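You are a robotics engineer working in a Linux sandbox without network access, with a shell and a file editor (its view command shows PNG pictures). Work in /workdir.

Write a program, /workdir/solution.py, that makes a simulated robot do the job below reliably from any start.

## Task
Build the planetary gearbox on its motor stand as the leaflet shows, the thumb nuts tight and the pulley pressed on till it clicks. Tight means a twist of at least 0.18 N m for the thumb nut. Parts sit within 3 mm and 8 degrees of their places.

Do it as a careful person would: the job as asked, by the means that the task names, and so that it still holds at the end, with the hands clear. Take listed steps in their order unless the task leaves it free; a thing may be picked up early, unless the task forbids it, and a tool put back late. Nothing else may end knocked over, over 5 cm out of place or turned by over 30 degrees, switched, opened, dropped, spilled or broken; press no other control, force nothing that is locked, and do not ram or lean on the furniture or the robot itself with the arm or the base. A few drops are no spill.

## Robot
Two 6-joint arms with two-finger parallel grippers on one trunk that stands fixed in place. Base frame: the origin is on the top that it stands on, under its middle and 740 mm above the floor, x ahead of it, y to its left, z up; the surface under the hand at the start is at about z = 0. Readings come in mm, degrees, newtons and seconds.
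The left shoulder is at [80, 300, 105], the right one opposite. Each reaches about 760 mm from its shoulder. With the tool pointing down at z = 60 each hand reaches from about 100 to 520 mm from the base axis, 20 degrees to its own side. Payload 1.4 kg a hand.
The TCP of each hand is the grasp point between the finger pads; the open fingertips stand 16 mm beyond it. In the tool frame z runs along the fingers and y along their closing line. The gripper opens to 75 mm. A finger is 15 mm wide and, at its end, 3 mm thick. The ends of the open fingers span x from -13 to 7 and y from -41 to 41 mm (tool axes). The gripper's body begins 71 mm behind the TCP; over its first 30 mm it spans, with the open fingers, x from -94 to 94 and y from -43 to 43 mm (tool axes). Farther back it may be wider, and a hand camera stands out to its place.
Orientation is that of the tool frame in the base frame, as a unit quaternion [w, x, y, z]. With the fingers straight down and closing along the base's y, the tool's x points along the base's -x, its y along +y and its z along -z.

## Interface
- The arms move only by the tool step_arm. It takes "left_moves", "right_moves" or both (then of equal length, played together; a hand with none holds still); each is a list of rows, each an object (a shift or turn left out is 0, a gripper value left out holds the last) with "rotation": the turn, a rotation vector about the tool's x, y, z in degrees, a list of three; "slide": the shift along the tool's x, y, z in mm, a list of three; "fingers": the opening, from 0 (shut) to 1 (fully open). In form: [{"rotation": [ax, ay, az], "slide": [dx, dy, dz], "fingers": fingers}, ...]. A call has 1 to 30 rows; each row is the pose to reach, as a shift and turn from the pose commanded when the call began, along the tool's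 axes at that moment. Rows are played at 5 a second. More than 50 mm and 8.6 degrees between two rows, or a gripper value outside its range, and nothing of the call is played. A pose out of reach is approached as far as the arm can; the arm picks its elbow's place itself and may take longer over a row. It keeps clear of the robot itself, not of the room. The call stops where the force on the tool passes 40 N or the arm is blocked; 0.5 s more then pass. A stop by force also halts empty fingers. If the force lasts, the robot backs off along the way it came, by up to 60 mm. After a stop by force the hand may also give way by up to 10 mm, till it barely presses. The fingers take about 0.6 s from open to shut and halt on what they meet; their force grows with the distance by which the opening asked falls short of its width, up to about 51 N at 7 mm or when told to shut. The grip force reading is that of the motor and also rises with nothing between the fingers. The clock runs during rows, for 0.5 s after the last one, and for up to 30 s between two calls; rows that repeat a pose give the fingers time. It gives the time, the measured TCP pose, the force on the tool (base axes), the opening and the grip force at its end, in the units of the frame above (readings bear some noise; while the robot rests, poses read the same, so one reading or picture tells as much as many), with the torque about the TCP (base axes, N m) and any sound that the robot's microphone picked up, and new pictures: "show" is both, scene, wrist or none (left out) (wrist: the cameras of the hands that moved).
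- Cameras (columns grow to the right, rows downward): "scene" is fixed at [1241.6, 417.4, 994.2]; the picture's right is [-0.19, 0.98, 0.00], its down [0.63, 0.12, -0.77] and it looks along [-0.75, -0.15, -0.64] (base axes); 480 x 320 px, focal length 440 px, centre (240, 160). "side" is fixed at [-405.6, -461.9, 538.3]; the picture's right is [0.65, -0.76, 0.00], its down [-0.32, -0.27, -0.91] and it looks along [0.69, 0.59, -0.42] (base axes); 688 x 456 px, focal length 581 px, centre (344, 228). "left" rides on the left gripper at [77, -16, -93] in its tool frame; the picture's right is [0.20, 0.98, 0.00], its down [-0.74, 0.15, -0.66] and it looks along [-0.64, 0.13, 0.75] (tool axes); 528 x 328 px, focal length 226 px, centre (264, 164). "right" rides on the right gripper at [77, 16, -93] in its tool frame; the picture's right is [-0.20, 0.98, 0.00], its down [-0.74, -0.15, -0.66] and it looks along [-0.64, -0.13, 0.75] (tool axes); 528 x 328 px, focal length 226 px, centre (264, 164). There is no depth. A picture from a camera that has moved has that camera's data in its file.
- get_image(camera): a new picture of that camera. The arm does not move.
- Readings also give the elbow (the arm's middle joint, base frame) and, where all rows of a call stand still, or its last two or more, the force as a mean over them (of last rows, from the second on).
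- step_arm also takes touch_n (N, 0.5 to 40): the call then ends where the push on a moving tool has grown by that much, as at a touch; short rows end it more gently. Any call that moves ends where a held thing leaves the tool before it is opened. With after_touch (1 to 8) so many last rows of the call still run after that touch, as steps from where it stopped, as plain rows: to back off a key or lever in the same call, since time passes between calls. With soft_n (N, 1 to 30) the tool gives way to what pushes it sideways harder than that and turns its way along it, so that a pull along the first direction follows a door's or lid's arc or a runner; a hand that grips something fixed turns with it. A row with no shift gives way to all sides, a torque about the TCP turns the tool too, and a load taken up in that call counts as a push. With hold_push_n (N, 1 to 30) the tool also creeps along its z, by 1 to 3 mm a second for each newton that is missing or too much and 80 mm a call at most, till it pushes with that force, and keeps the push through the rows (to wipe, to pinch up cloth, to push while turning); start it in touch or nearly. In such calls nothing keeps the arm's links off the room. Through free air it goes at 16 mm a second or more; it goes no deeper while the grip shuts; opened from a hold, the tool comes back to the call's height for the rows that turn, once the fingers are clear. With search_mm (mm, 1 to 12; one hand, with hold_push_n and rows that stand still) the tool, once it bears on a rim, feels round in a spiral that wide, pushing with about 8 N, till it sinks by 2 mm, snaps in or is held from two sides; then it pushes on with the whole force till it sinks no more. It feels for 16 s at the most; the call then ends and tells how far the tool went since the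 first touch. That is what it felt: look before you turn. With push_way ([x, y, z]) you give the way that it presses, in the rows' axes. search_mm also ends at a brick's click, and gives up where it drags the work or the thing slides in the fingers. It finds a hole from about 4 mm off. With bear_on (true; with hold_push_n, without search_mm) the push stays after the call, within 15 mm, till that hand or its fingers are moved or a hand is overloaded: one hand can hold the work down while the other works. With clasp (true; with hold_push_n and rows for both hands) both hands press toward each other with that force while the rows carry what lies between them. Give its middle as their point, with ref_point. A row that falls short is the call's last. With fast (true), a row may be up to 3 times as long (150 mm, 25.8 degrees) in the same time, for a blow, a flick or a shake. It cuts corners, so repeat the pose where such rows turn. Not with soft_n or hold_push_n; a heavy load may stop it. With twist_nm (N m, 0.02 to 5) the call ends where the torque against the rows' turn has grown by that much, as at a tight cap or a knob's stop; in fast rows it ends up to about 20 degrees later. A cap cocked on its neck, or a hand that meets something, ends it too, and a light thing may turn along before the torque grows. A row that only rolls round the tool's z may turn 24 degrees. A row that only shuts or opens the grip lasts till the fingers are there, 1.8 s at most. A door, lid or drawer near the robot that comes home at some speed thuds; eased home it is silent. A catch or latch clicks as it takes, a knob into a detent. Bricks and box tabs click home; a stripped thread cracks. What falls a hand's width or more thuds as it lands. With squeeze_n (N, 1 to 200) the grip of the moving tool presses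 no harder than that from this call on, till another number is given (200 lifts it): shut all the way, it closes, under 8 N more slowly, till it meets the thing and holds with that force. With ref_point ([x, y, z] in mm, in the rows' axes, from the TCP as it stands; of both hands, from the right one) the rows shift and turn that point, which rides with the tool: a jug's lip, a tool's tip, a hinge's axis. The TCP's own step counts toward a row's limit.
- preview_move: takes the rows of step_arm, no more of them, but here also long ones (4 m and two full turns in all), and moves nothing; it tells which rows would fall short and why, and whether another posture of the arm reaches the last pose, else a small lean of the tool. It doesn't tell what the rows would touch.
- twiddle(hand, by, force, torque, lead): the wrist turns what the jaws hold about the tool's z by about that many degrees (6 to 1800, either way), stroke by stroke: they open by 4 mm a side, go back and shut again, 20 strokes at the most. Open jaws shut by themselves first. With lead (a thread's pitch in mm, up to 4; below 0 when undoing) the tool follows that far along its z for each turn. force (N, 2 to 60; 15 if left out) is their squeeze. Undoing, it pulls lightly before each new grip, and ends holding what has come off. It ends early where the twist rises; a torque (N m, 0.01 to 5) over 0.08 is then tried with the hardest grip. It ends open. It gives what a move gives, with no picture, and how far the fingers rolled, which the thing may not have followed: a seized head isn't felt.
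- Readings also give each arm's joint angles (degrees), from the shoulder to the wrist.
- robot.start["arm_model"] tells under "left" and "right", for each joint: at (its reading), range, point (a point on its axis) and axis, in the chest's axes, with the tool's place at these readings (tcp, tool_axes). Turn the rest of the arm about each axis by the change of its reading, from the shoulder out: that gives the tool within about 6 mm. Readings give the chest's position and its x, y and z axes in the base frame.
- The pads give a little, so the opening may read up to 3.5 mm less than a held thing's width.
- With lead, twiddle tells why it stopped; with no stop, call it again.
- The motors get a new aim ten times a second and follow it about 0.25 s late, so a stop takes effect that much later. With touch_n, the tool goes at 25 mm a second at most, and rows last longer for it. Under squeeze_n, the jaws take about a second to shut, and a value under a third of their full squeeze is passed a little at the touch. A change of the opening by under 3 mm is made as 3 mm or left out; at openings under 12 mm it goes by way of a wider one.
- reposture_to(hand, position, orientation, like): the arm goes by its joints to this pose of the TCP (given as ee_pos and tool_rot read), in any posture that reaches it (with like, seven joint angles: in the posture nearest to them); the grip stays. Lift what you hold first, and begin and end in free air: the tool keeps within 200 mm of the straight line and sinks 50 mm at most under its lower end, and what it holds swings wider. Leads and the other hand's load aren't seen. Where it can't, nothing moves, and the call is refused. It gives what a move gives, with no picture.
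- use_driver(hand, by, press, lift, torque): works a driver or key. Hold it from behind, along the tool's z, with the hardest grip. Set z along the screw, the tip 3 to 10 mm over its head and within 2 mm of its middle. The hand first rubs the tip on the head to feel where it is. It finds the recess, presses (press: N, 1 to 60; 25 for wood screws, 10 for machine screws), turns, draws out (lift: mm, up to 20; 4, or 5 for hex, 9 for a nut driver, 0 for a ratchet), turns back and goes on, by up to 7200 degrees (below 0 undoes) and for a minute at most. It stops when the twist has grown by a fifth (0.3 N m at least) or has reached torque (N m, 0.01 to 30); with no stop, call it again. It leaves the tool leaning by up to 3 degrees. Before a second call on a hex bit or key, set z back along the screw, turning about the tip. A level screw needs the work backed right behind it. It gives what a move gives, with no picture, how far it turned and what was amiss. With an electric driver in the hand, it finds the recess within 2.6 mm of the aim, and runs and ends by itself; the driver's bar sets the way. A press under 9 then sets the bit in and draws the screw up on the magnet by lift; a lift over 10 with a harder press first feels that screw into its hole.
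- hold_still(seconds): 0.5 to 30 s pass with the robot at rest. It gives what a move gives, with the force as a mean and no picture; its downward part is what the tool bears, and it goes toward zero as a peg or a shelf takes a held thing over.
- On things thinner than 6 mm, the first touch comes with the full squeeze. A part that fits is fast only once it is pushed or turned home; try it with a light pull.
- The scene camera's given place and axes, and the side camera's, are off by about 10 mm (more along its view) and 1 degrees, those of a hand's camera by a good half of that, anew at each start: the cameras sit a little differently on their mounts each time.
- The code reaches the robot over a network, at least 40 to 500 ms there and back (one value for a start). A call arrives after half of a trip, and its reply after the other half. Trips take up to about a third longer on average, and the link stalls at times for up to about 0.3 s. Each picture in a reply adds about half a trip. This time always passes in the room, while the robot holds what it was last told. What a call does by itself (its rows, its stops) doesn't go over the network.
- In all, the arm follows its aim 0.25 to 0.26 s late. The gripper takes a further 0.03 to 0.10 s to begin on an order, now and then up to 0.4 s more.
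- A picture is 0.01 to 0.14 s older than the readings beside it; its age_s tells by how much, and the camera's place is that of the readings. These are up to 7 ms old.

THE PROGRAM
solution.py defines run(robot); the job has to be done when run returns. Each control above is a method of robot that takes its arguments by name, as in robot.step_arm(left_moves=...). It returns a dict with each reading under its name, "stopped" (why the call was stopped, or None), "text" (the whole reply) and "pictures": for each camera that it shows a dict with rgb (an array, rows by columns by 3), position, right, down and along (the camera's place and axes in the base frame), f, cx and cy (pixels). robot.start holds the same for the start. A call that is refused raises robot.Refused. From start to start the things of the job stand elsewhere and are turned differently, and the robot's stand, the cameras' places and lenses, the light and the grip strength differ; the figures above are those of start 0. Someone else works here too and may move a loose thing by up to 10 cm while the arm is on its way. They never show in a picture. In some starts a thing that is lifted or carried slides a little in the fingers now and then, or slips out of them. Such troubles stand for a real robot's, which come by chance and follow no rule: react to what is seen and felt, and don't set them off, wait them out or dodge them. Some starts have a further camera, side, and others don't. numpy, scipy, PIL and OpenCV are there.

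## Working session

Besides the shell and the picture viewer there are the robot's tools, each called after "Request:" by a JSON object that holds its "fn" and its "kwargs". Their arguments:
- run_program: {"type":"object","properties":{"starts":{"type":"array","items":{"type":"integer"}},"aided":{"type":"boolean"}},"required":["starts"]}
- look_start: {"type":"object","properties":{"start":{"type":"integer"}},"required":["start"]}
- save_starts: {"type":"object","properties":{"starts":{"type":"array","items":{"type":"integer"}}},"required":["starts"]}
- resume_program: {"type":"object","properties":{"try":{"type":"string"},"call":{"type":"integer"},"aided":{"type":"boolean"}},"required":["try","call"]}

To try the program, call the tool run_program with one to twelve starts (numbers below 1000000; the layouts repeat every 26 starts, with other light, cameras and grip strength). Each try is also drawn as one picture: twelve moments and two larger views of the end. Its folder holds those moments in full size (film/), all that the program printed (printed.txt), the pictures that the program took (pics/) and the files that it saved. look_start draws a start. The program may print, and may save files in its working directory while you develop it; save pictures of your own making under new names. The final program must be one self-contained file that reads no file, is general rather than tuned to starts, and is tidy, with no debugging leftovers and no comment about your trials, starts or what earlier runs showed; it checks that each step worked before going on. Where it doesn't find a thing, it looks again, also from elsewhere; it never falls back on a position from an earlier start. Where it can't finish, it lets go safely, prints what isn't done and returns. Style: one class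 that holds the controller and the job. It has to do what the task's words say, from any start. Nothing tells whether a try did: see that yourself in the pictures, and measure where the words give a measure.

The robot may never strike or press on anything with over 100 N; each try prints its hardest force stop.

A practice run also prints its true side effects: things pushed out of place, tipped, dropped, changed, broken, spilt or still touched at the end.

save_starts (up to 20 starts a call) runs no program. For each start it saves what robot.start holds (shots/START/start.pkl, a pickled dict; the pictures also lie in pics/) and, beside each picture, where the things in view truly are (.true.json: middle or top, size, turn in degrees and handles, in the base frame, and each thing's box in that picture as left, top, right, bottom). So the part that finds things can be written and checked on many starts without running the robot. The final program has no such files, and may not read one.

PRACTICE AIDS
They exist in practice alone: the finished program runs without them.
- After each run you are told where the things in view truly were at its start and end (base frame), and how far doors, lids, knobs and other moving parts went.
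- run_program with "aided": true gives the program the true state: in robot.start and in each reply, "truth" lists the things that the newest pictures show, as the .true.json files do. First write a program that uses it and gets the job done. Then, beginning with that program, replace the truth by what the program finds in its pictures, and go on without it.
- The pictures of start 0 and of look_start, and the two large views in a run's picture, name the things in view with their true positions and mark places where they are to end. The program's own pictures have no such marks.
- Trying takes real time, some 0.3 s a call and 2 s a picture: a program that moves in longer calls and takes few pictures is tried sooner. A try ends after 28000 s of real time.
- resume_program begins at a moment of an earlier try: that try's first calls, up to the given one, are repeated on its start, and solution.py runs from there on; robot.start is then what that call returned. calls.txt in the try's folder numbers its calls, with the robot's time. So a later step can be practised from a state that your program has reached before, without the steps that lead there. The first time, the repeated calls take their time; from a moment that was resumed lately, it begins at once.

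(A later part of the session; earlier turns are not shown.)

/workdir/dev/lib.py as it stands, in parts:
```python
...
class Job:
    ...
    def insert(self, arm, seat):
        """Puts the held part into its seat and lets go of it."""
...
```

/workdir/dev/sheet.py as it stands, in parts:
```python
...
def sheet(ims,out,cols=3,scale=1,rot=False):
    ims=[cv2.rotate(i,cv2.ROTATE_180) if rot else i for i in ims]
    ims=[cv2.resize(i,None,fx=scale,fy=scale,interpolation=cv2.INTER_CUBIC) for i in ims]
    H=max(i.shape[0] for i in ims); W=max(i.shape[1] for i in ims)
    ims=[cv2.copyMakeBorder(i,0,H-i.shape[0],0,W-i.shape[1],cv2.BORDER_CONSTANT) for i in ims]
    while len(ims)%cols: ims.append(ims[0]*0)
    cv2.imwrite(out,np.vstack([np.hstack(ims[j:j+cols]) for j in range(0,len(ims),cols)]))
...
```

```bash
cd /workdir && cat src/f_see.py
```

```text
    # -- seeing

    def picture(self, arm):
        view = make_view(self.robot.get_image(camera=arm.side)['pictures'][arm.side])
        view.read, view.q = arm.read, arm.q
        return view

    def look(self, arm, view=None):
        """Measures all parts that the hand's camera shows and finds new ones; gives those measured."""
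        view = view or self.picture(arm)
        view.arm, view.fits = arm, {}
        mask_hand(view, arm.mount, arm.width)
        spheres = np.vstack([self.fixed_spheres(arm), np.column_stack(self.arm_spheres(arm, arm.q))[:4]])
        mask_spheres(view, apply(inv(self.where(arm) @ arm.mount), spheres[:, :3]), spheres[:, 3] + 8)
        view.labels, arm.mat_colour = colour_labels(view, arm.mat_colour)
        if self.built:
            self.follow_gearbox(view)
        camera = self.where(arm) @ arm.mount
        order = sorted(self.parts, key=lambda p: (p is not arm.load,
                                                  length(gap(camera, self.where(p))[:3]) / p.shape.radius))
        seen = [part for part in order if self.track(view, part)]
        seen += self.discover(view, seen)
        for pair in itertools.combinations(self.loose(), 2):
            first, second = sorted(pair, key=lambda part: (part is self.stand, part.sharpest))
            apart = length(gap(first.T, second.T)[:2])
            if first in self.parts and apart < min(first.shape.radius, second.shape.radius):
                self.forget(first)
        self.chart(view)
        return [part for part in seen if part in self.parts]

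    def blockers(self, view, part, T):
        """The parts that may hide some of this one, with their poses in the camera's frame."""
        def cone(shape, pose_):
            middle = apply(pose_, np.array([[0, 0, shape.height / 2]]))[0]
            return unit(middle), np.hypot(shape.radius, shape.height / 2) / length(middle)

        back = inv(self.where(view.arm) @ view.arm.mount)
        way, size = cone(part.shape, T)
        others = [(other.shape, back @ self.where(other)) for other in self.parts if other.slot != part.slot]
        return [(shape, B) for shape, B in others if length(cone(shape, B)[0] - way) < size + cone(shape, B)[1]
                and length(B[:3, 3]) < length(T[:3, 3]) + shape.radius + part.shape.radius + 60]

    def match(self, view, part):
        """Fits a part's model near where it is expected; None where too little of it is in sight."""
        shape = part.shape
        T, J = self.relation(view.arm, part)
        scale = view.focal / length(T[:3, 3])
        if scale < 0.22 or in_sight(view, apply(T, shape.skin))[0].mean() < 0.2:
            return None
        blockers = self.blockers(view, part, T)
        doubt = J @ self.covariance @ J.T + part.slack + np.diag(spread(0.15, 0.15, 0.15, 0.15, 0.15, 0.15))
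        turns = [0.]
        if shape.period and not part.turn_known:
            turns = wrap(np.arange(0, shape.period, max(7.5, 5 / scale)), shape.period)
            doubt[5] = doubt[:, 5] = 0
            doubt[5, 5] = np.radians(6) ** 2
        every = max(1, round(1 / scale))
        G = np.c_[np.eye(2), -T[:2, 3] / T[2, 3]] @ T[:3, :3] * view.focal / T[2, 3]
        scatter = G @ doubt[:3, :3] @ G.T + np.eye(2)
        reach = int(np.clip(3.5 * np.linalg.eigvalsh(scatter)[1] ** 0.5, 4, 45))
        shifts = np.stack(np.meshgrid(*[np.arange(-reach, reach + 1)] * 2), -1)
        unlikely = 0.008 * (shifts @ inv(scatter) * shifts).sum(-1)

        def edges(A):
            i = contour(shape, A, every)
            i = i[unhidden(view, A, shape.points[i], [(shape, A)] + blockers)]
            return shape.points[i], shape.ways[i], shape.weights[i] * min(1, 0.6 * scale * every)

        trials = []
        for turn in turns:
            points, ways, weights = edges(T @ place(yaw=turn))
            if len(points) >= 20:
                pixels, normals = edge_pixels(view, T @ place(yaw=turn), points, ways)
                scores = shift_scores(view, pixels, normals, weights, reach) - unlikely
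                trials.append((scores.max(), turn, shifts.reshape(-1, 2)[scores.argmax()]))
        fits = []
        for _, turn, shift in sorted(trials, key=lambda trial: -trial[0])[:3]:
            R, back = place(yaw=turn), adjoint(place(yaw=-turn))
            fit = Record(T=T @ pose(doubt[:, :3] @ G.T @ inv(scatter) @ shift) @ R)
            for widths in (2.5 * min(1, scale + 0.3), 1.5), (1.1, 0.8):
                model = edges(fit.T)
                if len(model[0]) < 20:
                    break
                fit = fit_edges(view, fit.T, *model, T @ R, inv(back @ doubt @ back.T), widths)
            else:
                skin = shape.skin[unhidden(view, fit.T, shape.skin, blockers)]
                labels = view.labels[in_sight(view, apply(fit.T, skin))[1]]
                fit.exposed = len(skin) / len(shape.skin)
                fitting = labels != MAT if part.parent else np.isin(labels, [PLAIN] + KINDRED[shape.colour])
                fit.coloured, fit.pure = np.array([fitting.sum(), (labels == shape.colour).sum()]) / max(len(skin), 1)
                fit.turn, fit.scale, fit.points = turn, scale, model[0]
                fit.merit = fit.score - 0.002 * fit.surprise
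                fit.good = (fit.score > (0.3 if part.parent else 0.4) and fit.coloured > 0.55
                            and (fit.surprise < 45 or fit.merit > 0.5))
                fits.append(fit)
        best = max(fits, key=lambda f: f.merit, default=None)
        return best if best and best.exposed > 0.15 else None

    def accept(self, view, part, fit):
        """Takes a fit into the filter, allowing for the errors that all its edges share."""
        shape, ray = part.shape, unit(inv(fit.T)[:3, 3])
        blur = (0.15 + 0.12 / fit.scale) / fit.scale
        shared = np.diag([blur] * 3 + [blur / shape.radius] * 3) ** 2
        shared[:3, :3] += np.outer(ray, ray) * (0.8 * blur * length(fit.T[:3, 3]) / shape.radius) ** 2
        if shape.period and not part.turn_known:
            self.anchor(part, part.parent, fit.turn)
            self.loosen(part, 0, 0, 0, 0, 0, 10)
            needed = 1.25 if shape.radius < 20 else 0.5
            part.turn_known = fit.scale > needed and fit.exposed > 0.6
        soften = inv(np.eye(6) + fit.info @ shared)
        info, force = soften @ fit.info, soften @ fit.force
        T, J = self.relation(view.arm, part)
        pull = force + info @ gap(T, fit.T)

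        def evidence(share):
            doubt = J @ self.covariance @ J.T + share * part.slack
            widened = np.eye(6) + info @ doubt
            return pull @ doubt @ inv(widened) @ pull - np.log(np.linalg.det(widened)) - 6 * (share > 0)

        fit.shifted = max((0, 0.03, 0.2, 1, 5), key=evidence)
        self.covariance[part.span, part.span] += fit.shifted * part.slack
        self.absorb(view.arm, part, fit.T, info, force)
        part.sharpest, part.misses = max(part.sharpest, fit.scale * fit.exposed), 0
        part.score = fit.score

    def mistaken(self, view, part, fit):
        """Whether a like kind fits a loose part better, once it shows more sharply than when it was last told apart."""
        if part.parent or part is self.stand or fit.scale * fit.exposed < 1.2 * part.told_apart:
            return False
        part.told_apart = fit.scale * fit.exposed
        rivals = [self.match(view, Record(**dict(vars(part), shape=shape, turn_known=False)))
                  for shape in self.shapes.values() if shape is not part.shape
                  and shape.colour in KINDRED[part.shape.colour] and 0.75 < shape.radius / part.shape.radius < 1.33]
        return any(f and f.good and f.merit + 0.2 * f.pure > fit.merit + 0.2 * fit.pure + 0.05 for f in rivals)

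    def track(self, view, part):
        """Measures a known part; a loose one that is plainly not where it was is forgotten."""
        if part.parent in self.arms and part.parent is not view.arm:
            return False
        fit = view.fits[part.slot] = self.match(view, part)
        if fit and fit.good and self.mistaken(view, part, fit):
            self.trace('MISTAKEN ' + part.kind)
            self.forget(part)
        elif fit and fit.good:
            self.accept(view, part, fit)
            return True
        elif fit and fit.exposed > 0.6 and fit.scale > 0.5 * min(part.sharpest, 1):
            part.misses += 1
            if part.parent is None and part is not self.stand and (fit.scale > 0.8 or part.misses > 1):
                self.forget(part)
        return False

    def follow_gearbox(self, view):
        """Where the gearbox's top fits badly, tries whether the stand has been dragged, and goes with the best fit."""
        top = [part for part in self.built if part.shape.radius > 50][-1]
        first = self.match(view, top)
        if not first or first.scale < 0.6 or first.exposed < 0.3 or first.merit > 0.5:
            return
        before, covariance, trials = self.stand.T, self.covariance.copy(), []
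        self.loosen(self.stand, 10, 10, 0, 0, 0, 4)
        for turn in range(-48, 49, 8):
            self.stand.T = before @ place(yaw=turn)
            fit = self.match(view, top)
            if fit and fit.good and fit.merit > max(first.merit + 0.12, 0.42):
                trials.append((fit, self.stand.T))
        if trials:
            fit, self.stand.T = max(trials, key=lambda trial: trial[0].merit)
            self.trace('DRAGGED %.2f %.2f' % (first.merit, fit.merit), gap(before, self.stand.T))
            self.accept(view, top, fit)
        else:
            self.stand.T, self.covariance = before, covariance

    def blobs(self, view, seen):
        """The patches on the mat that no measured part explains, nearest first."""
        back = inv(self.where(view.arm) @ view.arm.mount)
        known = outline_mask(view, [apply(back @ self.where(part), part.shape.hull) for part in seen], 2)
        usable, found = view.free & ~known, []
        for mask in [view.labels != MAT] + [view.labels == colour for colour in (RED, ORANGE, YELLOW, BLUE)]:
            mask = np.uint8(mask & usable)
            for outline in cv2.findContours(mask, cv2.RETR_CCOMP, cv2.CHAIN_APPROX_SIMPLE)[0]:
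                hull = cv2.convexHull(outline)
                area = cv2.contourArea(hull)
                if not 20 < area < 60000 or cv2.contourArea(outline, True) > 0:
                    continue
                inside = cv2.fillConvexPoly(np.zeros_like(mask), hull, 1)
                around = (cv2.dilate(inside, np.ones((9, 9), np.uint8)) > cv2.dilate(inside, np.ones((5, 5), np.uint8)))
                if (around & usable & (view.labels == MAT)).sum() < 0.5 * around.sum():
                    continue
                shares = np.bincount(view.labels[(inside & mask) > 0], minlength=6) * (0, 0.6, 1, 1, 1, 1)
                moments = cv2.moments(hull)
                middle = np.array([moments['m10'], moments['m01']]) / area
                found.append(Record(colour=shares.argmax(), middle=middle, hull=hull[:, 0], inside=inside > 0))
        return sorted(found, key=lambda blob: blob.middle[1])

    def discover(self, view, seen):
        """Tries every kind of fitting colour and size on each unexplained patch."""
        new = []
        for blob in self.blobs(view, seen):
            camera = self.where(view.arm) @ view.arm.mount
            rays = unit(np.c_[np.vstack([blob.middle, blob.hull]) - view.centre, [view.focal] * (len(blob.hull) + 1)])
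            rays = rays @ camera[:3, :3].T
            if rays[0, 2] > -0.15 or len(self.nodes) >= SLOTS:
                continue
            angle = np.ptp(rays @ unit(np.cross(rays[0], (0, 0, 1))))
            trials = []
            for kind, shape in self.shapes.items():
                distance = (min(shape.height / 2, 30) - camera[2, 3]) / rays[0, 2]
                size = angle * distance / shape.radius / 2
                spot = place(*(camera[:3, 3] + rays[0] * distance)[:2])
                taken = any(length(gap(self.where(p), spot)[:2]) < p.shape.radius for p in seen + new)
                if blob.colour in KINDRED[shape.colour] and 0.6 < size < 1.35 and not taken:
                    doubt = 2 + 0.02 * distance + 0.15 * shape.radius
                    part = self.trial_part(view, kind, spot, doubt)
                    fit = self.match(view, part)
                    self.forget(part)
                    if fit and fit.good and fit.exposed > 0.6:
                        outline = outline_mask(view, [apply(fit.T, shape.hull[shape.hull[:, 2] <= DECK])]) & view.free
                        overlap = (outline & blob.inside).sum() / (outline | blob.inside).sum()
                        if overlap > np.clip(1 - fit.score, 0.4, 0.55):
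                            trials.append((fit.score + overlap + 0.3 * fit.pure, kind, spot, fit))
            if trials:
                new += self.admit(view, *max(trials, key=lambda trial: trial[0])[1:], seen + new)
        return new

    def trial_part(self, view, kind, spot, doubt):
        """A part on the mat about where the camera's ray meets it, however unsure the camera's pose is."""
        part = self.add_part(kind, spot)
        T = self.relation(view.arm, part)[0]
        ray = unit(inv(T)[:3, 3])
        info = np.zeros((6, 6))
        info[:3, :3] = (np.eye(3) - np.outer(ray, ray)) / doubt ** 2
        self.absorb(view.arm, part, T, info)
        return part

    def admit(self, view, kind, spot, fit, seen):
        """Enters a newly found part in place of any unconfirmed one that it overlaps."""
        if kind == 'stand' and self.stand:
            if self.stand in seen or fit.scale < 0.5:
                return []
            part = self.stand
            fit.turn = wrap(yaw_of(spot) + fit.turn - yaw_of(part.T), 120)
            fit = self.refind_stand(view, spot, fit.turn)
            if not fit:
                return []
        else:
            part = self.add_part(kind, spot)
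        self.accept(view, part, fit)
        for other in self.loose():
            if other is not part and other not in seen and other is not self.stand and \
                    length(gap(other.T, part.T)[:2]) < max(other.shape.radius, part.shape.radius) + 8:
                if other.sharpest > 1.5 * fit.scale and not other.misses and kind != 'stand':
                    self.forget(part)
                    return []
                self.forget(other)
        if kind == 'stand':
            self.stand = part
        return [part]

    def refind_stand(self, view, spot, turn):
        """Fits the stand, with all that is on it, at a spot that it has been moved to."""
        before, covariance = self.stand.T, self.covariance.copy()
        self.stand.T = place(*spot[:2, 3], yaw=yaw_of(before) + turn)
        self.reset(self.stand, spread(15, 15, 0.05, 0.05, 0.05, 8))
        fit = self.match(view, self.stand)
        if fit and fit.good:
            return fit
        self.stand.T, self.covariance = before, covariance
        return None

    def chart(self, view):
        """Notes where the picture shows the mat; the hands keep over it, away from walls and the leaflet."""
        back = inv(self.where(view.arm) @ view.arm.mount)
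        cells = apply(back, GRID.reshape(-1, 3)).reshape(GRID.shape)
        shown, pixels = in_sight(view, cells)
        hulls = [apply(back @ self.where(part), part.shape.hull) for part in self.parts]
        shown &= ~outline_mask(view, [h for h in hulls if h[:, 2].min() > 10], 2)[pixels]
        scale = view.focal / length(cells) * shown
        better = (scale > 0.2) & (scale > 0.8 * self.sharpness)
        self.mat[better] = (view.labels[pixels] == MAT)[better]
        self.sharpness = np.maximum(self.sharpness, scale)
        view.free = cv2.erode(np.uint8(view.free), np.ones((25, 25)), borderValue=0) > 0
        self.searched = np.maximum(self.searched, scale * view.free[pixels])
        between_arms = (np.abs(GRID[..., :2] - (120, 0)) < (140, 300)).all(-1)
        clear = self.mat | (length(GRID) < 90) | (between_arms & (self.sharpness == 0))
        for spot, radius in [(arm.foot, 130) for arm in self.arms] + [(p.T, p.shape.radius + 15) for p in self.loose()]:
            clear |= length(GRID - spot[:3, 3]) < radius
        disc = cv2.getStructuringElement(cv2.MORPH_ELLIPSE, (13, 13))
        clear = cv2.morphologyEx(np.uint8(clear), cv2.MORPH_CLOSE, disc)
        outside, inside = (cv2.distanceTransform(mask, cv2.DIST_L2, 5) for mask in (1 - clear, clear))
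        self.off_mat = CELL * (outside - inside)
```

```bash
cd /workdir && for f in final.py pack.py devjob.py make.sh tail_full.py tail_plain.py tail_ring.py sheet.py replay.py; do echo "#### $f"; cat dev/$f; done; wc -l dev/mock.py dev/lib.py; head -c 1500 runs/046_start117/calls.txt; ls runs/046_start117/pics | head -5; nproc
```

```text
#### final.py
"""final.py [out]: the sources without their trace lines"""
import sys,glob,re
src=''.join(open(f).read() for f in sorted(glob.glob('/workdir/src/[a-z]_*.py')))
src=''.join(l for l in src.splitlines(True) if not re.match(r'\s*(if [^:]*: )?self\.trace\(',l))
assert 'self.trace(' not in src
open(sys.argv[1] if len(sys.argv)>1 else '/workdir/solution.py','w').write(src)
#### pack.py
"""pack.py TAILFILE: solution.py = sources + dev layer + tail"""
import sys,glob,re
src=''.join(open(f).read() for f in sorted(glob.glob('/workdir/src/[a-y]_*.py')))
dev=open('/workdir/dev/devjob.py').read().replace('import lib, ','import sys, ').replace('from lib import *\n','')
open('/workdir/solution.py','w').write(src+'\n'+dev+'\n'+open(sys.argv[1]).read())
#### devjob.py
import lib, pickle, time, os, traceback, json
from lib import *
np.set_printoptions(precision=2, suppress=True, linewidth=170)
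DEG=np.array([1,1,1,57.3,57.3,57.3])
TRUE={'geared carrier plate':('geared plate',7.5),'gearbox cover':('cover',6.5),'thumb nut':('nut',0),'planet carrier':('carrier',7.5),'planet gear':('planet',0),'gearbox motor stand':('stand',10.5),'ring gear':('ring',6.5),'ball bearing':('bearing',0),'sun gear':('sun',0),'output plate':('output plate',7.5)}
def truth_parts(tr):
    out=[]
    for t in tr:
        n,off=TRUE.get(t['name'],('pulley',0)); T=place(*t['centre'][:2],t['foot_top_z'][0],t['yaw']+(180 if n in('ring','cover','stand') else 15 if n=='planet' else 0))
        out.append((n,T@place(-off),t['tilt']))
    return out
LIMIT=13000
class Spy:
    def __init__(s,robot): s.r=robot; s.start=robot.start; s.Refused=getattr(robot,'Refused',Exception); s.n=0; s.truth=robot.start.get('truth'); s.t=0; s.wait=0; s.tape=os.path.exists('/workdir/dev/TAPE')
    def __getattr__(s,name):
        def f(**k):
            t0=time.time(); r=getattr(s.r,name)(**k); s.n+=1; s.wait+=time.time()-t0
            open('tape.pkl','ab').write(pickle.dumps((s.n,name,k,r))) if s.tape else 0; s.t=r.get('time_s',s.t); s.truth=r.get('truth') or s.truth
            if r.get('pictures'): s.pic=list(r['pictures'].values())[0]
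            odd={a:b for a,b in r.items() if b and 'allow a turn' not in a and 'so far' not in a and not a.startswith(('left_','right_','chest','time_s','text','pictures','truth'))}
            if odd: print('   #%d t=%.0f'%(s.n,s.t),name,odd)
            return r
        return f
class Dev(Job):
    looks=0; verbose=False; keep=True
    def __init__(s,robot,state=None):
        spy=Spy(robot)
        if state is None: Job.__init__(s,spy)
        else:
            s.robot=spy; s.shapes={k:build_shape(v) for k,v in catalogue().items()}
            s.holds={k:holds_of(v) for k,v in s.shapes.items()}
            d=pickle.load(open(state,'rb')); spy.n=d.pop('calls'); s.__dict__.update(d)
            for p in s.parts: p.shape=s.shapes[p.kind]
            s.troubles=(RuntimeError,ValueError,cv2.error,spy.Refused); s.t0=time.time(); s.__dict__.setdefault('seat',getattr(s,'seat_now',None)); s.__dict__.setdefault('heard',''); s.__dict__.setdefault('node_count',1000); s.__dict__.setdefault('active',s.arms[0])
    def dump(s):
        if getattr(s,'part_now',None) not in s.parts: s.part_now=None
        for p in s.parts: p.shape=None
        try: return pickle.dumps({**{k:v for k,v in s.__dict__.items() if k not in('robot','shapes','holds','troubles')},'calls':s.robot.n})
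        finally:
            for p in s.parts: p.shape=s.shapes[p.kind]
    def checkpoint(s,tag):
        open('ck_%s.pkl'%tag,'wb').write(s.dump()); print('== %s call %d t=%.0f real %.0f cpu %.0f'%(tag,s.robot.n,s.robot.t,s.robot.wait,time.process_time()),flush=True)
    def picture(s,arm):
        v=Job.picture(s,arm); v.rgb=s.robot.pic['rgb']; return v
    def accept(s,view,part,fit):
        view.fits[part.slot]=fit; Job.accept(s,view,part,fit)
    def look(s,arm,view=None):
        view=view or s.picture(arm); s.looks+=1
        kinds={p.slot:p.kind for p in s.parts}
        seen=Job.look(s,arm,view); kinds.update({p.slot:p.kind for p in s.parts})
        im=cv2.resize(np.uint8(255*(np.clip(getattr(view,'rgb',view.image),0,255)[:,:,::-1]/255.)**0.75),None,fx=2,fy=2,interpolation=cv2.INTER_CUBIC); txt=[]
        for k,f in view.fits.items():
            if f:
                for x,y in (project(view,apply(f.T,f.points[::2]))+0.5)*2-0.5: cv2.circle(im,(int(x*16),int(y*16)),10,(255,0,255) if f.good else (0,0,255),-1,cv2.LINE_AA,4)
                txt.append((f,kinds.get(k,'?')))
        im=cv2.rotate(im,cv2.ROTATE_180)
        for f,k in txt:
            x,y=np.array(im.shape[1::-1])-2*project(view,f.T[:3,3]); cv2.putText(im,'%s %.2f %.0f'%(k[:4],f.score,f.surprise),(int(x),int(y)+30),0,0.5,(255,255,255) if f.good else (0,0,255),1)
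        cv2.putText(im,'%d %s'%(s.looks,arm.side),(5,25),0,0.9,(0,255,255),2)
        os.makedirs('look',exist_ok=True); cv2.imwrite('look/%03d.jpg'%s.looks,im)
        bad=['%s %.2f c%.2f s%.0f e%.1f x%.1f'%(k,f.score,f.coloured,f.surprise,f.exposed,f.scale) for f,k in txt if not f.good and (s.verbose or f.scale>0.9)]
        if s.verbose: print(' look',s.looks,arm.side[0],arm.q.round(),' '.join('%s%.0f'%(k[:2],100*f.score) for f,k in txt if f.good),'BAD' if bad else '',bad or '')
        elif bad: print('   look',s.looks,'BAD',bad)
        return seen
    def report(s):
        tr=truth_parts(s.robot.truth or []); out=[]
        for p in s.parts:
            W=s.where(p); c=[(length(T[:2,3]-W[:2,3]),T) for n,T,_ in tr if n==p.kind]
            d,T=min(c,key=lambda x:x[0]) if c else (99,None)
            out.append('%s(%d,%d)'%(p.kind[:4],*W[:2,3])+('' if d>60 else '[%.0f %s]'%(d,'%.0f'%wrap(yaw_of(W)-yaw_of(T),p.shape.period) if p.turn_known else '-')))
        print(len(s.parts),' '.join(sorted(out)))

    def trace(s,tag,v=None):
        print('    #%d'%s.robot.n,tag,'' if v is None else v*DEG)
    def grasp(s,plan):
        print('  grasp',plan.part.kind,plan.arm.side,'at',plan.part.T[:2,3].round(),'cost %.1f'%plan.cost,'tilt %.0f'%tilt_of(plan.T@DOWN),'direct',plan.direct,'q',plan.arm.q.round())
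        Job.grasp(s,plan); print('    width %.1f'%plan.arm.grip_width,'inhand',gap(inv(plan.T),plan.part.T)*DEG)
    def true_stack(s):
        tr=truth_parts(s.robot.truth or []); st=[T for n,T,_ in tr if n=='stand']
        if st:
            out=[]
            for n,T,tilt in tr:
                D=inv(st[0])@T
                if n!='stand' and length(D[:2,3])<70: out.append('%s(%.1f %.1f %.1f y%.0f t%.0f)'%(n[:4],*D[:3,3],wrap(yaw_of(D),s.shapes[n].period or 1),tilt))
            print('  TRUE stand',st[0][:2,3],yaw_of(st[0]).round(1),' '.join(out))
    def next_step(s):
        if time.time()-getattr(s,'t0',1e18)>LIMIT: print('TIME'); return False
        ok=Job.next_step(s); s.true_stack(); s.checkpoint('%02d'%(len(s.built)-1) if ok else 'end'); return ok
    def survey(s):
        Job.survey(s); s.report(); s.checkpoint('survey')
    def attempt(s,name,action):
        def f():
            try: action()
            except (ValueError,cv2.error): traceback.print_exc(file=sys.stdout); raise
        return Job.attempt(s,name,f)
    def install(s,seat):
        s.seat_now=seat
        try: Job.install(s,seat)
        except RuntimeError:
            s.fails=getattr(s,'fails',0)+1; s.true_stack(); s.checkpoint('fail%d'%s.fails)
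            if time.time()-getattr(s,'t0',1e18)>LIMIT+600: traceback.print_exc(file=sys.stdout,limit=-1); raise TimeoutError
            raise

    def true_misfit(s,part,seat):
        tr=truth_parts(s.robot.truth or [])
        def near(p):
            W=s.where(p); c=[T for n,T,_ in tr if n==p.kind]
            if not c: return None
            T=min(c,key=lambda T:length(T[:3,3]-W[:3,3]))
            if length(T[:3,3]-W[:3,3])>25: return None
            per=p.shape.period or 0.001; d=yaw_of(W)-yaw_of(T)
            return T@place(yaw=d-wrap(d,per))
        A,B=near(seat.parent),near(part)
        return None if A is None or B is None else (gap(A@seat.T,B)*DEG)[[0,1,2,5]]
    def bring(s,arm,seat):
        s.seat_now=seat; s.part_now=arm.load; Job.bring(s,arm,seat)
    def trace(s,tag,v=None):
        t=s.true_misfit(s.part_now,s.seat_now) if tag in('line up','seen','free','pushed') else None
        if tag.startswith(('stroke ','twists')): t=[(x['centre'],x['yaw'],x['tilt']) for x in s.robot.truth or [] if 'stand' in x['name'] or ('nut' in x['name'] and length(x['centre']-s.where(s.part_now)[:3,3])<25)]
        print('    #%d'%s.robot.n,tag,'' if v is None else v*DEG,'' if t is None or len(t)==0 else 'true %s'%t,flush=True)
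def tape(run):
    f=open('/workdir/runs/%s/tape.pkl'%run,'rb'); out=[]
    while True:
        try: out.append(pickle.load(f))
        except EOFError: return out

def resume(robot,table):
    st=int(os.getcwd().split('start')[-1])
    if st in table:
        j=Dev(robot,'/workdir/runs/%03d_start%d/ck_%s.pkl'%(table[st][0],st,table[st][1]))
        if not hasattr(j,'built'): j.built=[j.stand]+[p for p in j.parts if p.parent is j.stand]
    else:
        j=Dev(robot); j.wake(); j.survey(); j.report(); j.checkpoint('survey')
    return j
#### make.sh
cd /workdir/src; cat [a-z]_*.py > /workdir/dev/lib.py
#### tail_full.py
class Dropper(Dev):
    done=set()
    def drop(s,arm,when):
        k=len(s.built)
        if (k+s.phase)%3==when and k not in s.done:
            s.done.add(k); print('  DROP',arm.load.kind,when,s.where(arm.load)[:3,3]); s.fingers(arm,min(arm.width+10,75)); s.play(arm,s.aimed(arm)[None].repeat(3,0)); s.fingers(arm,0)
            print('  landed',[(t['name'],t['centre'],t['tilt']) for t in s.robot.get_image(camera=arm.side)['truth'] if length(np.array(t['centre'][:2])-s.where(arm.load)[:2,3])<70])
            if s.slipped(arm): raise RuntimeError('test drop')
    def grasp(s,plan):
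        Dev.grasp(s,plan)
        if (len(s.built)+s.phase)%3==0 and len(s.built) not in s.done: s.raise_by(plan.arm,45)
        s.drop(plan.arm,0)
    def bring(s,arm,seat): Dev.bring(s,arm,seat); s.drop(arm,1)
    def line_up(s,arm,seat): Dev.line_up(s,arm,seat); s.drop(arm,2)
class Skew(Dev):
    def square_up(s):
        if not hasattr(s,'skewed'): s.skewed=1; s.heading=yaw_of(s.stand.T)+17
        s.true_stack(); Dev.square_up(s); s.true_stack()
def run(robot):
    global LIMIT
    st=int(os.getcwd().split('start')[-1]); j=(Dropper if st>=2600 else Skew if st%2 else Dev)(robot); j.t0=time.time(); j.phase=st%3
    if st>=2600: LIMIT=4500
    try: j.run()
    except Exception: traceback.print_exc(file=sys.stdout,limit=-3); j.checkpoint('end')
    j.true_stack(); print('END built',len(j.built)-1,'real %.0f'%(time.time()-j.t0))
#### tail_plain.py
def run(robot):
    j=Dev(robot); j.t0=time.time()
    try: j.run()
    except Exception: traceback.print_exc(file=sys.stdout,limit=-3); j.checkpoint('end')
    j.true_stack(); print('END built',len(j.built)-1,'real %.0f'%(time.time()-j.t0))
#### tail_ring.py
def run(robot):
    st=int(os.getcwd().split('start')[-1])
    j=Dev(robot,'/workdir/runs/042_start%d/ck_05.pkl'%st)
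    try: j.next_step(); j.next_step()
    except Exception: traceback.print_exc(file=sys.stdout,limit=-3)
#### sheet.py
import sys, cv2, numpy as np, glob
def sheet(ims,out,cols=3,scale=1,rot=False):
    ims=[cv2.rotate(i,cv2.ROTATE_180) if rot else i for i in ims]
    ims=[cv2.resize(i,None,fx=scale,fy=scale,interpolation=cv2.INTER_CUBIC) for i in ims]
    H=max(i.shape[0] for i in ims); W=max(i.shape[1] for i in ims)
    ims=[cv2.copyMakeBorder(i,0,H-i.shape[0],0,W-i.shape[1],cv2.BORDER_CONSTANT) for i in ims]
    while len(ims)%cols: ims.append(ims[0]*0)
    cv2.imwrite(out,np.vstack([np.hstack(ims[j:j+cols]) for j in range(0,len(ims),cols)]))
if __name__=='__main__':
    out=sys.argv[1]; cols=int(sys.argv[2]); sc=float(sys.argv[3]); rot=int(sys.argv[4])
    sheet([cv2.imread(f) for f in sys.argv[5:]],out,cols,sc,rot)
#### replay.py
import sys; sys.path.insert(0,'/workdir/dev')
from gamma import *
def show(j,run,st,n,width=None,verbose=True):
    """Looks at the picture of call n with the arm set to where it was."""
    d,side=picture(run,st,n)
    if d is None: return
    arm=j.arms[side=='right']; v=make_view(d); v.rgb=d['rgb']; read=v.told@inv(arm.told)
    q=solve_joints(arm,read,j.first_guess(arm,read),arm.low-12,arm.high+5,rounds=40)[0]; j.set_reading(arm,read,q)
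    if width: arm.width=width
    j.verbose=verbose; return arm,v,j.look(arm,v)
    71 dev/mock.py
  2092 dev/lib.py
  2163 total
1 6.5 s step_arm
2 6.7 s get_image
3 10.3 s step_arm
4 10.5 s get_image
5 13.4 s step_arm
6 13.6 s get_image
7 17.2 s step_arm
8 17.4 s get_image
9 23.1 s step_arm
10 28.6 s step_arm
11 28.8 s get_image
12 31.6 s step_arm
13 31.7 s get_image
14 34.7 s step_arm
15 34.9 s get_image
16 42.6 s step_arm
17 43.5 s step_arm
18 43.6 s get_image
19 46.5 s step_arm
20 46.7 s get_image
21 49.9 s step_arm
22 53.4 s step_arm
23 53.6 s get_image
24 57.9 s step_arm
25 60.4 s step_arm
26 60.6 s get_image
27 64.2 s step_arm
28 68.1 s step_arm
29 68.3 s get_image
30 72.6 s step_arm
31 75.7 s step_arm
32 75.9 s get_image
33 78.5 s step_arm
34 78.7 s get_image
35 81.9 s step_arm
36 82.1 s get_image
37 86.3 s step_arm
38 91.0 s step_arm
39 91.2 s get_image
40 95.2 s step_arm
41 98.3 s step_arm
42 98.5 s get_image
43 101.5 s step_arm
44 106.9 s step_arm
45 107.1 s get_image
46 112.2 s step_arm
47 112.4 s get_image
48 115.1 s step_arm
49 115.3 s get_image
50 118.4 s step_arm
51 118.5 s get_image
52 121.7 s step_arm
53 125.2 s step_arm
54 125.4 s get_image
55 130.8 s step_arm
56 136.9 s step_arm
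57 138.2 s step_arm
58 138.4 s get_image
59 142.0 s step_arm
60 142.1 s get_image
61 146.3 s step_arm
62 147.9 s step_arm
63 148.1 s get_image
64 150.5 s step_arm
65 155.7 s step_arm
66 157.2 s step_arm
67 157.4 s get_image
68 162.2 s step_arm
69 162.3 s get_image
70 166.5 s step_arm
71 166.7 s get_image
72 171.0 s step_arm
73 171.1 s get_image
74 174.8 s step_arm
75 181.5 s step_arm
76 184.2 s step_arm
77 1000_left.json
000_left.png
000_right.json
000_right.png
000_scene.json
2
```

```bash
cd /workdir && grep -l -i "force on\|by force\|force " runs/*/printed.txt | head -40; echo; grep -h -i -B3 -A2 "force" runs/0[34]*/printed.txt | cut -c1-260 | head -80
```

```text
runs/007_start1/printed.txt
runs/036_start39/printed.txt
runs/036_start45/printed.txt
runs/039_start42/printed.txt
runs/041_start37/printed.txt
runs/042_start74/printed.txt

time_s: 721.0
left_ee_pos: [213.4, 300.4, 172.2]
left_tool_rot: [0.098, 0.001, 0.995, -0.001]
left_ft_force: [-0.2, 0.5, 0.2]
left_mean force: [0.07, -0.01, -0.04]
left_moment: [0.05, 0.01, -0.02]
left_width: 14.0
left_grip_force: 0.1
left_joint angles: [-0.3, -25.0, 0.0, 112.2, 81.7, 89.8, -0.3]
left_elbow: [-32.1, 300.0, 344.1]
right_ee_pos: [239.8, -40.6, 83.9]
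right_tool_rot: [-0.12, 0.759, -0.614, -0.179]
right_ft_force: [3.1, -2.7, 9.1]
right_mean force: [0.77, -2.19, 7.53]
right_moment: [-0.08, 0.33, 0.05]
right_width: 60.4
right_grip_force: 58.3
right_joint angles: [50.3, 3.1, 0.0, 110.7, 51.9, 69.3, -49.2]
right_elbow: [82.0, -274.0, 369.0]
--
    #884 press [1.7, -1.7, 26.2] [320.8 141.5 132. ]  
    #885 press [-1.3, 0.2, 31.4] [321.1 141.6 130.4]  
    #886 press [-2.9, 0.9, 33.1] [320.9 141.6 130.4]  
   #887 t=1730 step_arm {'stopped': 'stopped in row 2 (left hand): the force on the tool passed its limit at 40 N (the readings are from after the stop); the commanded pose is now the measured one', 'stops so far': '1, the hardest at 40 N', 'stopped in row 2 (
    #887 press [0.1, -0.1, 0.7] [320.7 141.1 136.2]  
   #888 t=1731 step_arm {'stops so far': '1, the hardest at 40 N'}
--
    #859 seen [-1.19  1.55 18.68  0.45  0.58 -0.64] true [-1.    1.94 18.   -0.85]
    #863 free [ 0.16  0.29 17.71 -0.17  0.59 -0.02] true [-0.26  1.26 18.   -0.26]
    #870 press [-1.3, -0.3, 16.5] [434.9 202.1 136. ]  
   #871 t=1678 step_arm {'stopped': 'stopped in row 2 (left hand): the force on the tool passed its limit at 40 N (the readings are from after the stop); the commanded pose is now the measured one', 'stops so far': '1, the hardest at 40 N', 'stopped in row 2 (
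    #871 press [2.0, -0.4, 2.9] [439.4 199.3 132.4]  
   #872 t=1680 step_arm {'stops so far': '1, the hardest at 40 N'}
--
   look 309 BAD ['planet 0.30 c1.00 s1 e0.2 x1.4']
    #876 press [0.4, 0.5, 22.5] [421.2 137.4 145.9]  
    #877 press [-1.4, -0.4, 27.6] [421.  138.9 141.5]  
   #878 t=1840 step_arm {'stopped': 'stopped in row 2 (left hand): the force on the tool passed its limit at 40 N (the readings are from after the stop); the commanded pose is now the measured one', 'stops so far': '1, the hardest at 40 N', 'stopped in row 2 (
    #878 press [-1.3, 1.2, 0.1] [425.9 135.8 135.3]  
   #879 t=1841 step_arm {'stops so far': '1, the hardest at 40 N'}
--
  k 5 21.5/10.4 read 22.8/13.7 cmd-read [  1.91   1.56 -14.57  -0.21   1.14  -0.05] [-3.9, 1.3, 27.1]
  k 7 20.7/7.9 read 22.0/13.0 cmd-read [  1.54   2.19 -19.67  -0.2    1.14  -0.05] [-3.4, 0.7, 32.3]
  k 9 19.2/5.9 read 21.9/12.9 cmd-read [  0.93   2.3  -25.15  -0.21   1.14  -0.16] [-4.2, 2.2, 39.9]
   #35 t=85 step_arm {'stopped': "stopped in row 2 (right hand): the force on the tool passed its limit at 42 N (the readings are from after the stop) (hand on the robot's body); the commanded pose is now the measured one", 'stopped in row 2 (right hand)': "th
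  k 11 18.0/4.4 read 19.6/10.9 cmd-read [  4.25   4.65 -36.73  -0.66   1.95  -0.04] [-0.6, 1.0, 2.3]
  k 13 16.2/2.5 read 21.6/12.7 cmd-read [  0.66   0.45 -38.67   0.15   1.14  -0.18] [-0.5, 3.3, 7.3]
--
    #722 free [ 0.46  0.05 18.38 -0.25  0.12  0.  ] true [ 1.4  -0.3  17.   -0.14]
   look 254 BAD ['planet 0.29 c1.00 s2 e0.3 x1.4']
    #728 press [0.3, 0.1, 22.0] [322.7 219.6 139.2]  
   #729 t=1479 step_arm {'stopped': 'stopped in row 2 (left hand): the force on the tool passed its limit at 41 N (the readings are from after the stop); the commanded pose is now the measured one', 'stopped in row 2 (left hand)': 'the force on the tool passed
    #729 press [-0.2, -0.5, 2.5] [323.1 220.2 134.2]  
    #732 pushed [-0.05 -0.05  0.24 -0.05 -0.08  0.  ] true [ 0.56  0.24  0.   -0.16]
```

```bash
cd /workdir && ls runs | grep -E "start(17|43|69|95|121)$"; for r in $(ls runs | grep -E "start(17|43|69|95)$"); do echo "## $r"; grep -E "strokes|TRUE stand|END|Step" runs/$r/printed.txt | cut -c1-60 | tail -12; ls runs/$r | head -30 | tr '\n' ' '; done; df -h /workdir | tail -1
```

```text
038_start17
040_start69
042_start95
046_start121
## 038_start17
calls.txt ck_end.pkl ck_survey.pkl film.png look printed.txt solution.py ## 040_start69
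Step 16 (nut): the nut is not seen between the fingers.
    #558 strokes left tilt 10 span 225  
  TRUE stand [238.19 282.46] 166.0 carr(1.2 0.2 79.0 y-58 t0
    #601 strokes left tilt 10 span 150  
  TRUE stand [239.67 285.9 ] 157.0 carr(1.1 -0.4 79.0 y-58 t
Step 17 (nut): the stroke round the nut was stopped: stopped
    #670 strokes left tilt 10 span 165  
  TRUE stand [238.67 285.9 ] 157.0 carr(0.2 -0.8 79.0 y-58 t
  TRUE stand [237.31 284.  ] 169.0 carr(-0.6 0.1 79.0 y-59 t
  TRUE stand [237.31 284.  ] 169.0 carr(0.2 1.3 79.0 y-59 t0
  TRUE stand [237.31 284.  ] 169.0 carr(0.2 1.3 79.0 y-59 t0
END built 19 real 9001
calls.txt ck_01.pkl ck_02.pkl ck_03.pkl ck_04.pkl ck_05.pkl ck_06.pkl ck_07.pkl ck_08.pkl ck_09.pkl ck_10.pkl ck_11.pkl ck_12.pkl ck_13.pkl ck_14.pkl ck_15.pkl ck_16.pkl ck_17.pkl ck_18.pkl ck_19.pkl ck_fail1.pkl ck_fail2.pkl ck_survey.pkl film.png look printed.txt solution.py ## 042_start95
    #428 strokes left tilt 0 span 240  
  TRUE stand [229.49 284.45] 177.0 carr(-0.5 0.1 79.0 y-59 t
    #510 strokes left tilt 10 span 135  
  TRUE stand [225.44 285.9 ] 174.0 carr(0.2 -0.2 79.0 y-59 t
  TRUE stand [225.44 285.9 ] 174.0 carr(0.2 -0.2 79.0 y-59 t
Step 17 (nut): the hand does not settle over the nut.
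    #641 strokes left tilt 0 span 240  
  TRUE stand [225.4  282.54] 172.0 carr(-0.1 -0.5 79.0 y-59 
  TRUE stand [225.4  282.54] 172.0 carr(-0.9 -0.7 79.0 y-58 
  TRUE stand [225.4  282.54] 172.0 carr(-0.1 -0.5 79.0 y-59 
  TRUE stand [225.4  282.54] 172.0 carr(-0.1 -0.5 79.0 y-59 
END built 19 real 6133
calls.txt ck_01.pkl ck_02.pkl ck_03.pkl ck_04.pkl ck_05.pkl ck_06.pkl ck_07.pkl ck_08.pkl ck_09.pkl ck_10.pkl ck_11.pkl ck_12.pkl ck_13.pkl ck_14.pkl ck_15.pkl ck_16.pkl ck_17.pkl ck_18.pkl ck_19.pkl ck_fail1.pkl ck_survey.pkl film.png look printed.txt solution.py /dev/vda        252G   26G   56G  32% /
```

```bash
cd /workdir && python3 - <<'E'
import re
for r in '046_start122','045_start110','046_start119':
    L=[l.split() for l in open('runs/%s/calls.txt'%r)]
    t=[float(l[1]) for l in L]
    print(r, set(' '.join(l[3:]) for l in L))
    print(' '.join(('%s:%.1f'%(L[i][0],t[i]-t[i-1]) if 'step' in L[i][3] else '|') for i in range(len(L)-95,len(L))))
E
```

```text
046_start122 {'get_image', 'step_arm'}
| 728:3.2 | 730:4.1 | 732:3.2 | 734:3.9 | 736:2.8 | 738:4.2 | 740:1.8 741:2.3 742:1.0 743:1.0 744:0.8 745:0.7 746:0.8 747:0.9 748:1.4 | 750:2.8 751:3.5 752:1.2 | 754:3.3 | 756:3.5 757:1.4 | 759:1.9 760:3.3 761:1.4 | 763:4.6 | 765:3.3 766:2.2 767:6.6 768:6.5 | 770:1.7 771:1.0 772:2.2 | 774:2.4 775:3.1 | 777:4.7 | 779:2.6 780:1.4 781:1.0 782:1.4 783:1.0 784:2.2 | 786:5.0 787:3.2 788:1.2 | 790:3.8 | 792:3.7 | 794:4.4 795:1.0 | 797:2.5 798:4.0 799:1.4 | 801:4.9 | 803:4.6 | 805:4.5 | 807:4.3 | 809:3.6 810:2.4 811:1.3 812:1.4 813:1.0 814:1.4 | 816:1.6 817:2.3 818:2.9 | 820:2.1 821:3.4
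045_start110 {'get_image', 'step_arm'}
693:0.9 694:0.9 695:1.0 696:1.5 | 698:3.3 699:3.2 700:3.6 701:1.4 | 703:3.7 | 705:3.8 706:1.6 | 708:2.2 709:4.7 710:2.2 | 712:4.7 713:1.1 714:1.2 715:2.3 | 717:4.0 718:4.4 719:1.3 | 721:3.6 | 723:3.8 724:1.6 | 726:2.3 727:4.3 728:1.5 | 730:5.4 | 732:4.7 | 734:4.7 | 736:4.2 737:2.5 | 739:2.1 740:1.1 741:2.3 | 743:3.3 744:3.3 | 746:5.1 | 748:2.8 749:1.5 750:1.1 751:1.1 752:1.1 753:1.1 754:2.3 | 756:18.4 757:3.7 758:1.3 | 760:3.8 | 762:4.1 | 764:4.8 765:1.6 | 767:3.1 768:18.1 769:2.3 770:1.5 | 772:5.4 | 774:4.7 | 776:4.1 777:2.5 778:1.6 779:1.5 780:1.1 | 782:2.0 783:1.2 784:2.9 | 786:5.4 787:1.5
046_start119 {'get_image', 'step_arm'}
740:1.1 741:1.0 742:1.0 743:0.9 744:0.9 745:0.9 746:1.6 | 748:2.8 749:4.7 750:1.3 | 752:3.5 | 754:3.8 755:2.0 | 757:2.1 758:5.4 759:1.5 | 761:4.9 | 763:4.4 | 765:3.8 766:2.5 | 768:1.8 769:1.1 770:2.3 | 772:3.6 773:3.3 | 775:4.8 | 777:1.8 778:1.5 779:1.1 780:1.1 781:1.1 782:1.1 783:1.1 784:2.7 | 786:4.5 787:3.7 788:1.3 | 790:4.1 | 792:4.7 793:1.1 | 795:2.9 796:4.3 797:2.1 | 799:5.0 800:1.1 801:1.2 802:2.7 | 804:3.8 805:5.0 806:1.3 | 808:3.8 | 810:4.3 811:1.6 | 813:2.5 814:3.8 815:1.5 | 817:5.1 | 819:4.6 | 821:4.5 | 823:3.9 824:2.5 825:1.1 826:1.5 827:1.1 | 829:1.9 830:1.1 831:2.9 | 833:3.2 834:1.6
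```

```bash
cd /workdir && cat dev/mock.py | head -80; cat dev/gamma.py | head -30; ls runs/046_start117/pics | sed -n 8,20p; ls runs/046_start117/pics | tail -3; cat runs/046_start117/pics/$(ls runs/046_start117/pics | grep json | sed -n 20p)
```

```text
import sys; sys.path.insert(0,'/workdir/dev')
from devjob import *
import glob
from scipy.spatial import ConvexHull
def layout(st):
    seen=[]
    for f in glob.glob('/workdir/shots/%d/pics/*.true.json'%st):
        for t in json.load(open(f))['things']:
            if t['name']!='leaflet' and not any(t['name']==u['name'] and t['centre']==u['centre'] for u in seen): seen.append(t)
    return truth_parts(seen)
class Robot:
    class Refused(Exception): pass
    def __init__(s,st):
        s.start=pickle.load(open('/workdir/shots/%d/start.pkl'%st,'rb')); s.r={k:v for k,v in s.start.items() if k not in('pictures','arm_model')}; s.t=0; s.n=0
    def step_arm(s,**k):
        j=s.j; r=dict(s.r); s.n+=1
        for a in j.arms:
            rows=k.get(a.side+'_moves')
            if not rows: continue
            assert len(rows)<=30; s.t+=0.2*len(rows)+0.9
            T0=a.command; prev=T0; q=a.q
            for row in rows:
                T=T0@pose(np.r_[row['slide'],np.radians(row['rotation'])]); g=gap(prev,T); prev=T; m=3 if k.get('fast') else 1
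                assert length(g[:3])<=50*m and np.degrees(length(g[3:]))<=8.6*m
                q=solve_joints(a,T,q,a.low-12,a.high+5,rounds=2)[0]
            if s.stuck: T=a.read; q=a.q
            x,y,z,w=Rotation.from_matrix(T[:3,:3]).as_quat(); r[a.side+'_ee_pos']=T[:3,3]; r[a.side+'_tool_rot']=[w,x,y,z]
            r[a.side+'_joint angles']=np.r_[q[:2],0,q[2:]]; r[a.side+'_moment']=[0,0,0.6]
            if 'fingers' in rows[-1]: r[a.side+'_width']=max(rows[-1]['fingers']*75,s.grip if rows[-1]['fingers']==0 else 0)
        r['stopped']=None; r['heard']='snap' if s.stuck else None; s.r=r; return r
    grip=0; stuck=False
class Mock(Job):
    def look(s,arm,view=None): return list(s.parts)
    def trace(s,tag,v=None):
        if tag.startswith('strokes'): s.log.append(tag[8:])
    def grasp(s,plan):
        s.robot.grip=plan.hold.width-1; s.log.append('%s:%s%d%s%s'%(plan.part.kind[:4],plan.arm.side[0],plan.hold.tilt[np.argmin(length(gap(plan.T,plan.hold.T)))],'' if plan.direct else '*','(%.0f)'%plan.cost if plan.cost>12 else '')); Job.grasp(s,plan)
    def press(s,arm,goal):
        s.glide(arm,goal); s.robot.stuck=True
        try: return Job.press(s,arm,goal)
        finally: s.robot.stuck=False; arm.command=arm.read
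    def tighten(s,plan):
        p=s.pushing; s.pushing=lambda a,f:(np.zeros(6),1)
        try: return Job.tighten(s,plan)
        finally: del s.pushing
    def look_elsewhere(s,*a,**k): return False
    def sink(s,arm,seat,h):
        ok=Job.sink(s,arm,seat,h); s.glide(arm,s.over(arm,seat,h),mend=0); return ok
    def push_home(s,seat):
        Job.push_home(s,seat)
def make(st,seed=0):
    rb=Robot(st); j=Mock(rb); rb.j=j; j.log=[]; L=layout(st); rng=np.random.default_rng(seed+st)
    for n,T,_ in L:
        p=j.add_part(n,T,None,(.1,.1,.05,.05,.05,.1))
        if n=='stand': j.stand=p
    pts=np.array([T[:2,3] for _,T,_ in L]+[a.foot[:2,3] for a in j.arms]); H=ConvexHull(pts).equations
    d=(GRID[...,:2]@H[:,:2].T+H[:,2]).max(-1); j.off_mat=d-110; j.mat=j.off_mat<0; j.sharpness[:]=1
    for kind,shape in j.shapes.items():
        while len(j.loose(kind))<shape.count:
            c=GRID[d<10]; c=c[rng.integers(len(c))]
            if all(length(c-p.T[:3,3])>p.shape.radius+shape.radius+35 for p in j.parts) and length(c)>100 and 110<min(length(c-a.foot[:3,3]) for a in j.arms)<620: j.add_part(kind,place(*c),None,(.1,.1,.05,.05,.05,.1))
    for a in j.arms: j.play(a,j.steps_between(a,a.q,np.r_[a.q[0],DRAWN_IN],20,5),14)
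    j.built=[j.stand]; return j
if __name__=='__main__':
    for st in map(int,sys.argv[1:]):
        t0=time.time(); j=make(st)
        try:
            while len(j.built)<=19 and j.next_step(): pass
            j.withdraw()
        except Exception as e: traceback.print_exc(file=sys.stdout,limit=-2) if not isinstance(e,RuntimeError) else print('FAILED',e)
        print('== layout',st,'built',len(j.built)-1,'sim %.0f calls %d cpu %.0f'%(j.robot.t,j.robot.n,time.time()-t0),' '.join(j.log),flush=True)
import sys; sys.path.insert(0,'/workdir/dev')
from body import *
import glob
def picture(run,st,n):
    D='/workdir/runs/%03d_start%d/'%(run,st); calls=[int(l.split()[0]) for l in open(D+'calls.txt') if 'get_image' in l]
    if n not in calls: return None,None
    f=sorted(glob.glob(D+'pics/*.png'),key=lambda p:int(os.path.basename(p).split('_')[0]))[4+calls.index(n):]
    d=json.load(open(f[0][:-3]+'json')); d['rgb']=cv2.imread(f[0])[:,:,::-1]; return d,f[0][:-4].split('_')[-1]
if __name__=='__main__':
  for st in map(int,sys.argv[1:]):
    res={}
    for k in range(1,15):
        if not os.path.exists('/workdir/runs/032_start%d/ck_%02d.pkl'%(st,k)): continue
        j=load(32,st,'%02d'%k); d,side=picture(32,st,j.robot.n)
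        if d is None: continue
        arm=j.arms[side=='right']
        for p in j.built[1:]:
            kind,base,at,h,turn,e=LEAFLET[j.built.index(p)-1]; p.T=place(*at,h+0.2*(kind=='planet'),yaw_of(p.T))
        for g in 1,1.5,2.2:
            v=make_view(d); v.arm=arm; mask_hand(v,arm.mount,arm.width); v.labels,_=colour_labels(v,arm.mat_colour)
            lin=cv2.GaussianBlur(np.float32(150*(d['rgb']/150.)**g/g**0.5),(0,0),0.6)
            out={}
            for p in j.built:
                f=j.match(v,p)
                if not f or f.exposed<0.45 or f.score<0.4: continue
                sh=p.shape; T0=j.relation(arm,p)[0]; bl=j.blockers(v,p,T0); i=contour(sh,f.T); i=i[unhidden(v,f.T,sh.points[i],[(sh,f.T)]+bl)]
                keep=v.image; v.image=lin
                ff=fit_edges(v,f.T,sh.points[i],sh.ways[i],sh.weights[i],T0,np.diag(1/spread(5,5,5,.1,.1,3)),(1.1,0.8,0.8)); v.image=keep
                c=np.array([[0,0,sh.height/2]]); out[p.number]=(p.kind,100*(length(apply(ff.T,c))/length(apply(T0,c))-1)[0])
            for kind,e in out.values(): res.setdefault((kind,g),[]).append(e)
000_side.png
003_left.json
003_left.png
005_left.json
005_left.png
008_right.json
008_right.png
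010_right.json
010_right.png
015_right.json
015_right.png
017_right.json
017_right.png
859_right.png
861_right.json
861_right.png
{"position": [-87.8, 153.5, 274.2], "right": [0.1444, 0.9704, -0.1936], "down": [0.7632, 0.0153, 0.646], "along": [0.6299, -0.241, -0.7384], "f": 226.4, "cx": 264.0, "cy": 164.0, "age_s": 0.017}
```

```bash
cd /workdir && cat > dev/pics.py <<'E'
"""pics.py RUNDIR t0 t1 out [cols] [every]: sheet of the hand pictures between two robot times"""
import sys,glob,os,cv2,numpy as np
sys.path.insert(0,'/workdir/dev')
from sheet import sheet
D='/workdir/runs/%s/'%sys.argv[1]; t0,t1=map(float,sys.argv[2:4])
calls=[l.split() for l in open(D+'calls.txt') if 'get_image' in l]
fs=sorted(glob.glob(D+'pics/*.png'),key=lambda p:int(os.path.basename(p).split('_')[0]))
fs=[f for f in fs if not os.path.basename(f).startswith('000')]
ims=[]
for c,f in zip(calls,fs):
    if t0<=float(c[1])<=t1:
        im=cv2.rotate(cv2.imread(f),cv2.ROTATE_180); cv2.putText(im,'#%s %ss %s'%(c[0],c[1],os.path.basename(f)),(5,20),0,0.6,(0,255,255),2); ims.append(im)
ims=ims[::int(sys.argv[6]) if len(sys.argv)>6 else 1]
print(len(ims)); sheet(ims,sys.argv[4],int(sys.argv[5]) if len(sys.argv)>5 else 3)
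E
python3 dev/pics.py 046_start117 545 640 view/d117.png 3; awk '$2>540 && $2<640' runs/046_start117/calls.txt | tr '\n' ';'
```

```text
18
237 542.2 s step_arm;238 542.4 s get_image;239 546.6 s step_arm;240 546.8 s get_image;241 551.1 s step_arm;242 551.3 s get_image;243 555.6 s step_arm;244 555.8 s get_image;245 559.3 s step_arm;246 561.6 s step_arm;247 561.8 s get_image;248 563.4 s step_arm;249 564.5 s step_arm;250 567.2 s step_arm;251 567.4 s get_image;252 572.9 s step_arm;253 574.3 s step_arm;254 574.5 s get_image;255 576.9 s step_arm;256 578.2 s step_arm;257 578.4 s get_image;258 580.2 s step_arm;259 580.4 s get_image;260 583.9 s step_arm;261 584.1 s get_image;262 588.4 s step_arm;263 589.5 s step_arm;264 589.6 s get_image;265 592.4 s step_arm;266 596.0 s step_arm;267 597.1 s step_arm;268 599.8 s step_arm;269 600.9 s step_arm;270 603.6 s step_arm;271 603.8 s get_image;272 608.1 s step_arm;273 608.2 s get_image;274 611.2 s step_arm;275 611.4 s get_image;276 614.6 s step_arm;277 614.8 s get_image;278 617.7 s step_arm;279 617.9 s get_image;280 622.9 s step_arm;281 623.1 s get_image;282 629.3 s step_arm;283 629.6 s get_image;284 633.4 s step_arm;285 635.9 s step_arm;286 636.1 s get_image;287 639.1 s step_arm;
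```

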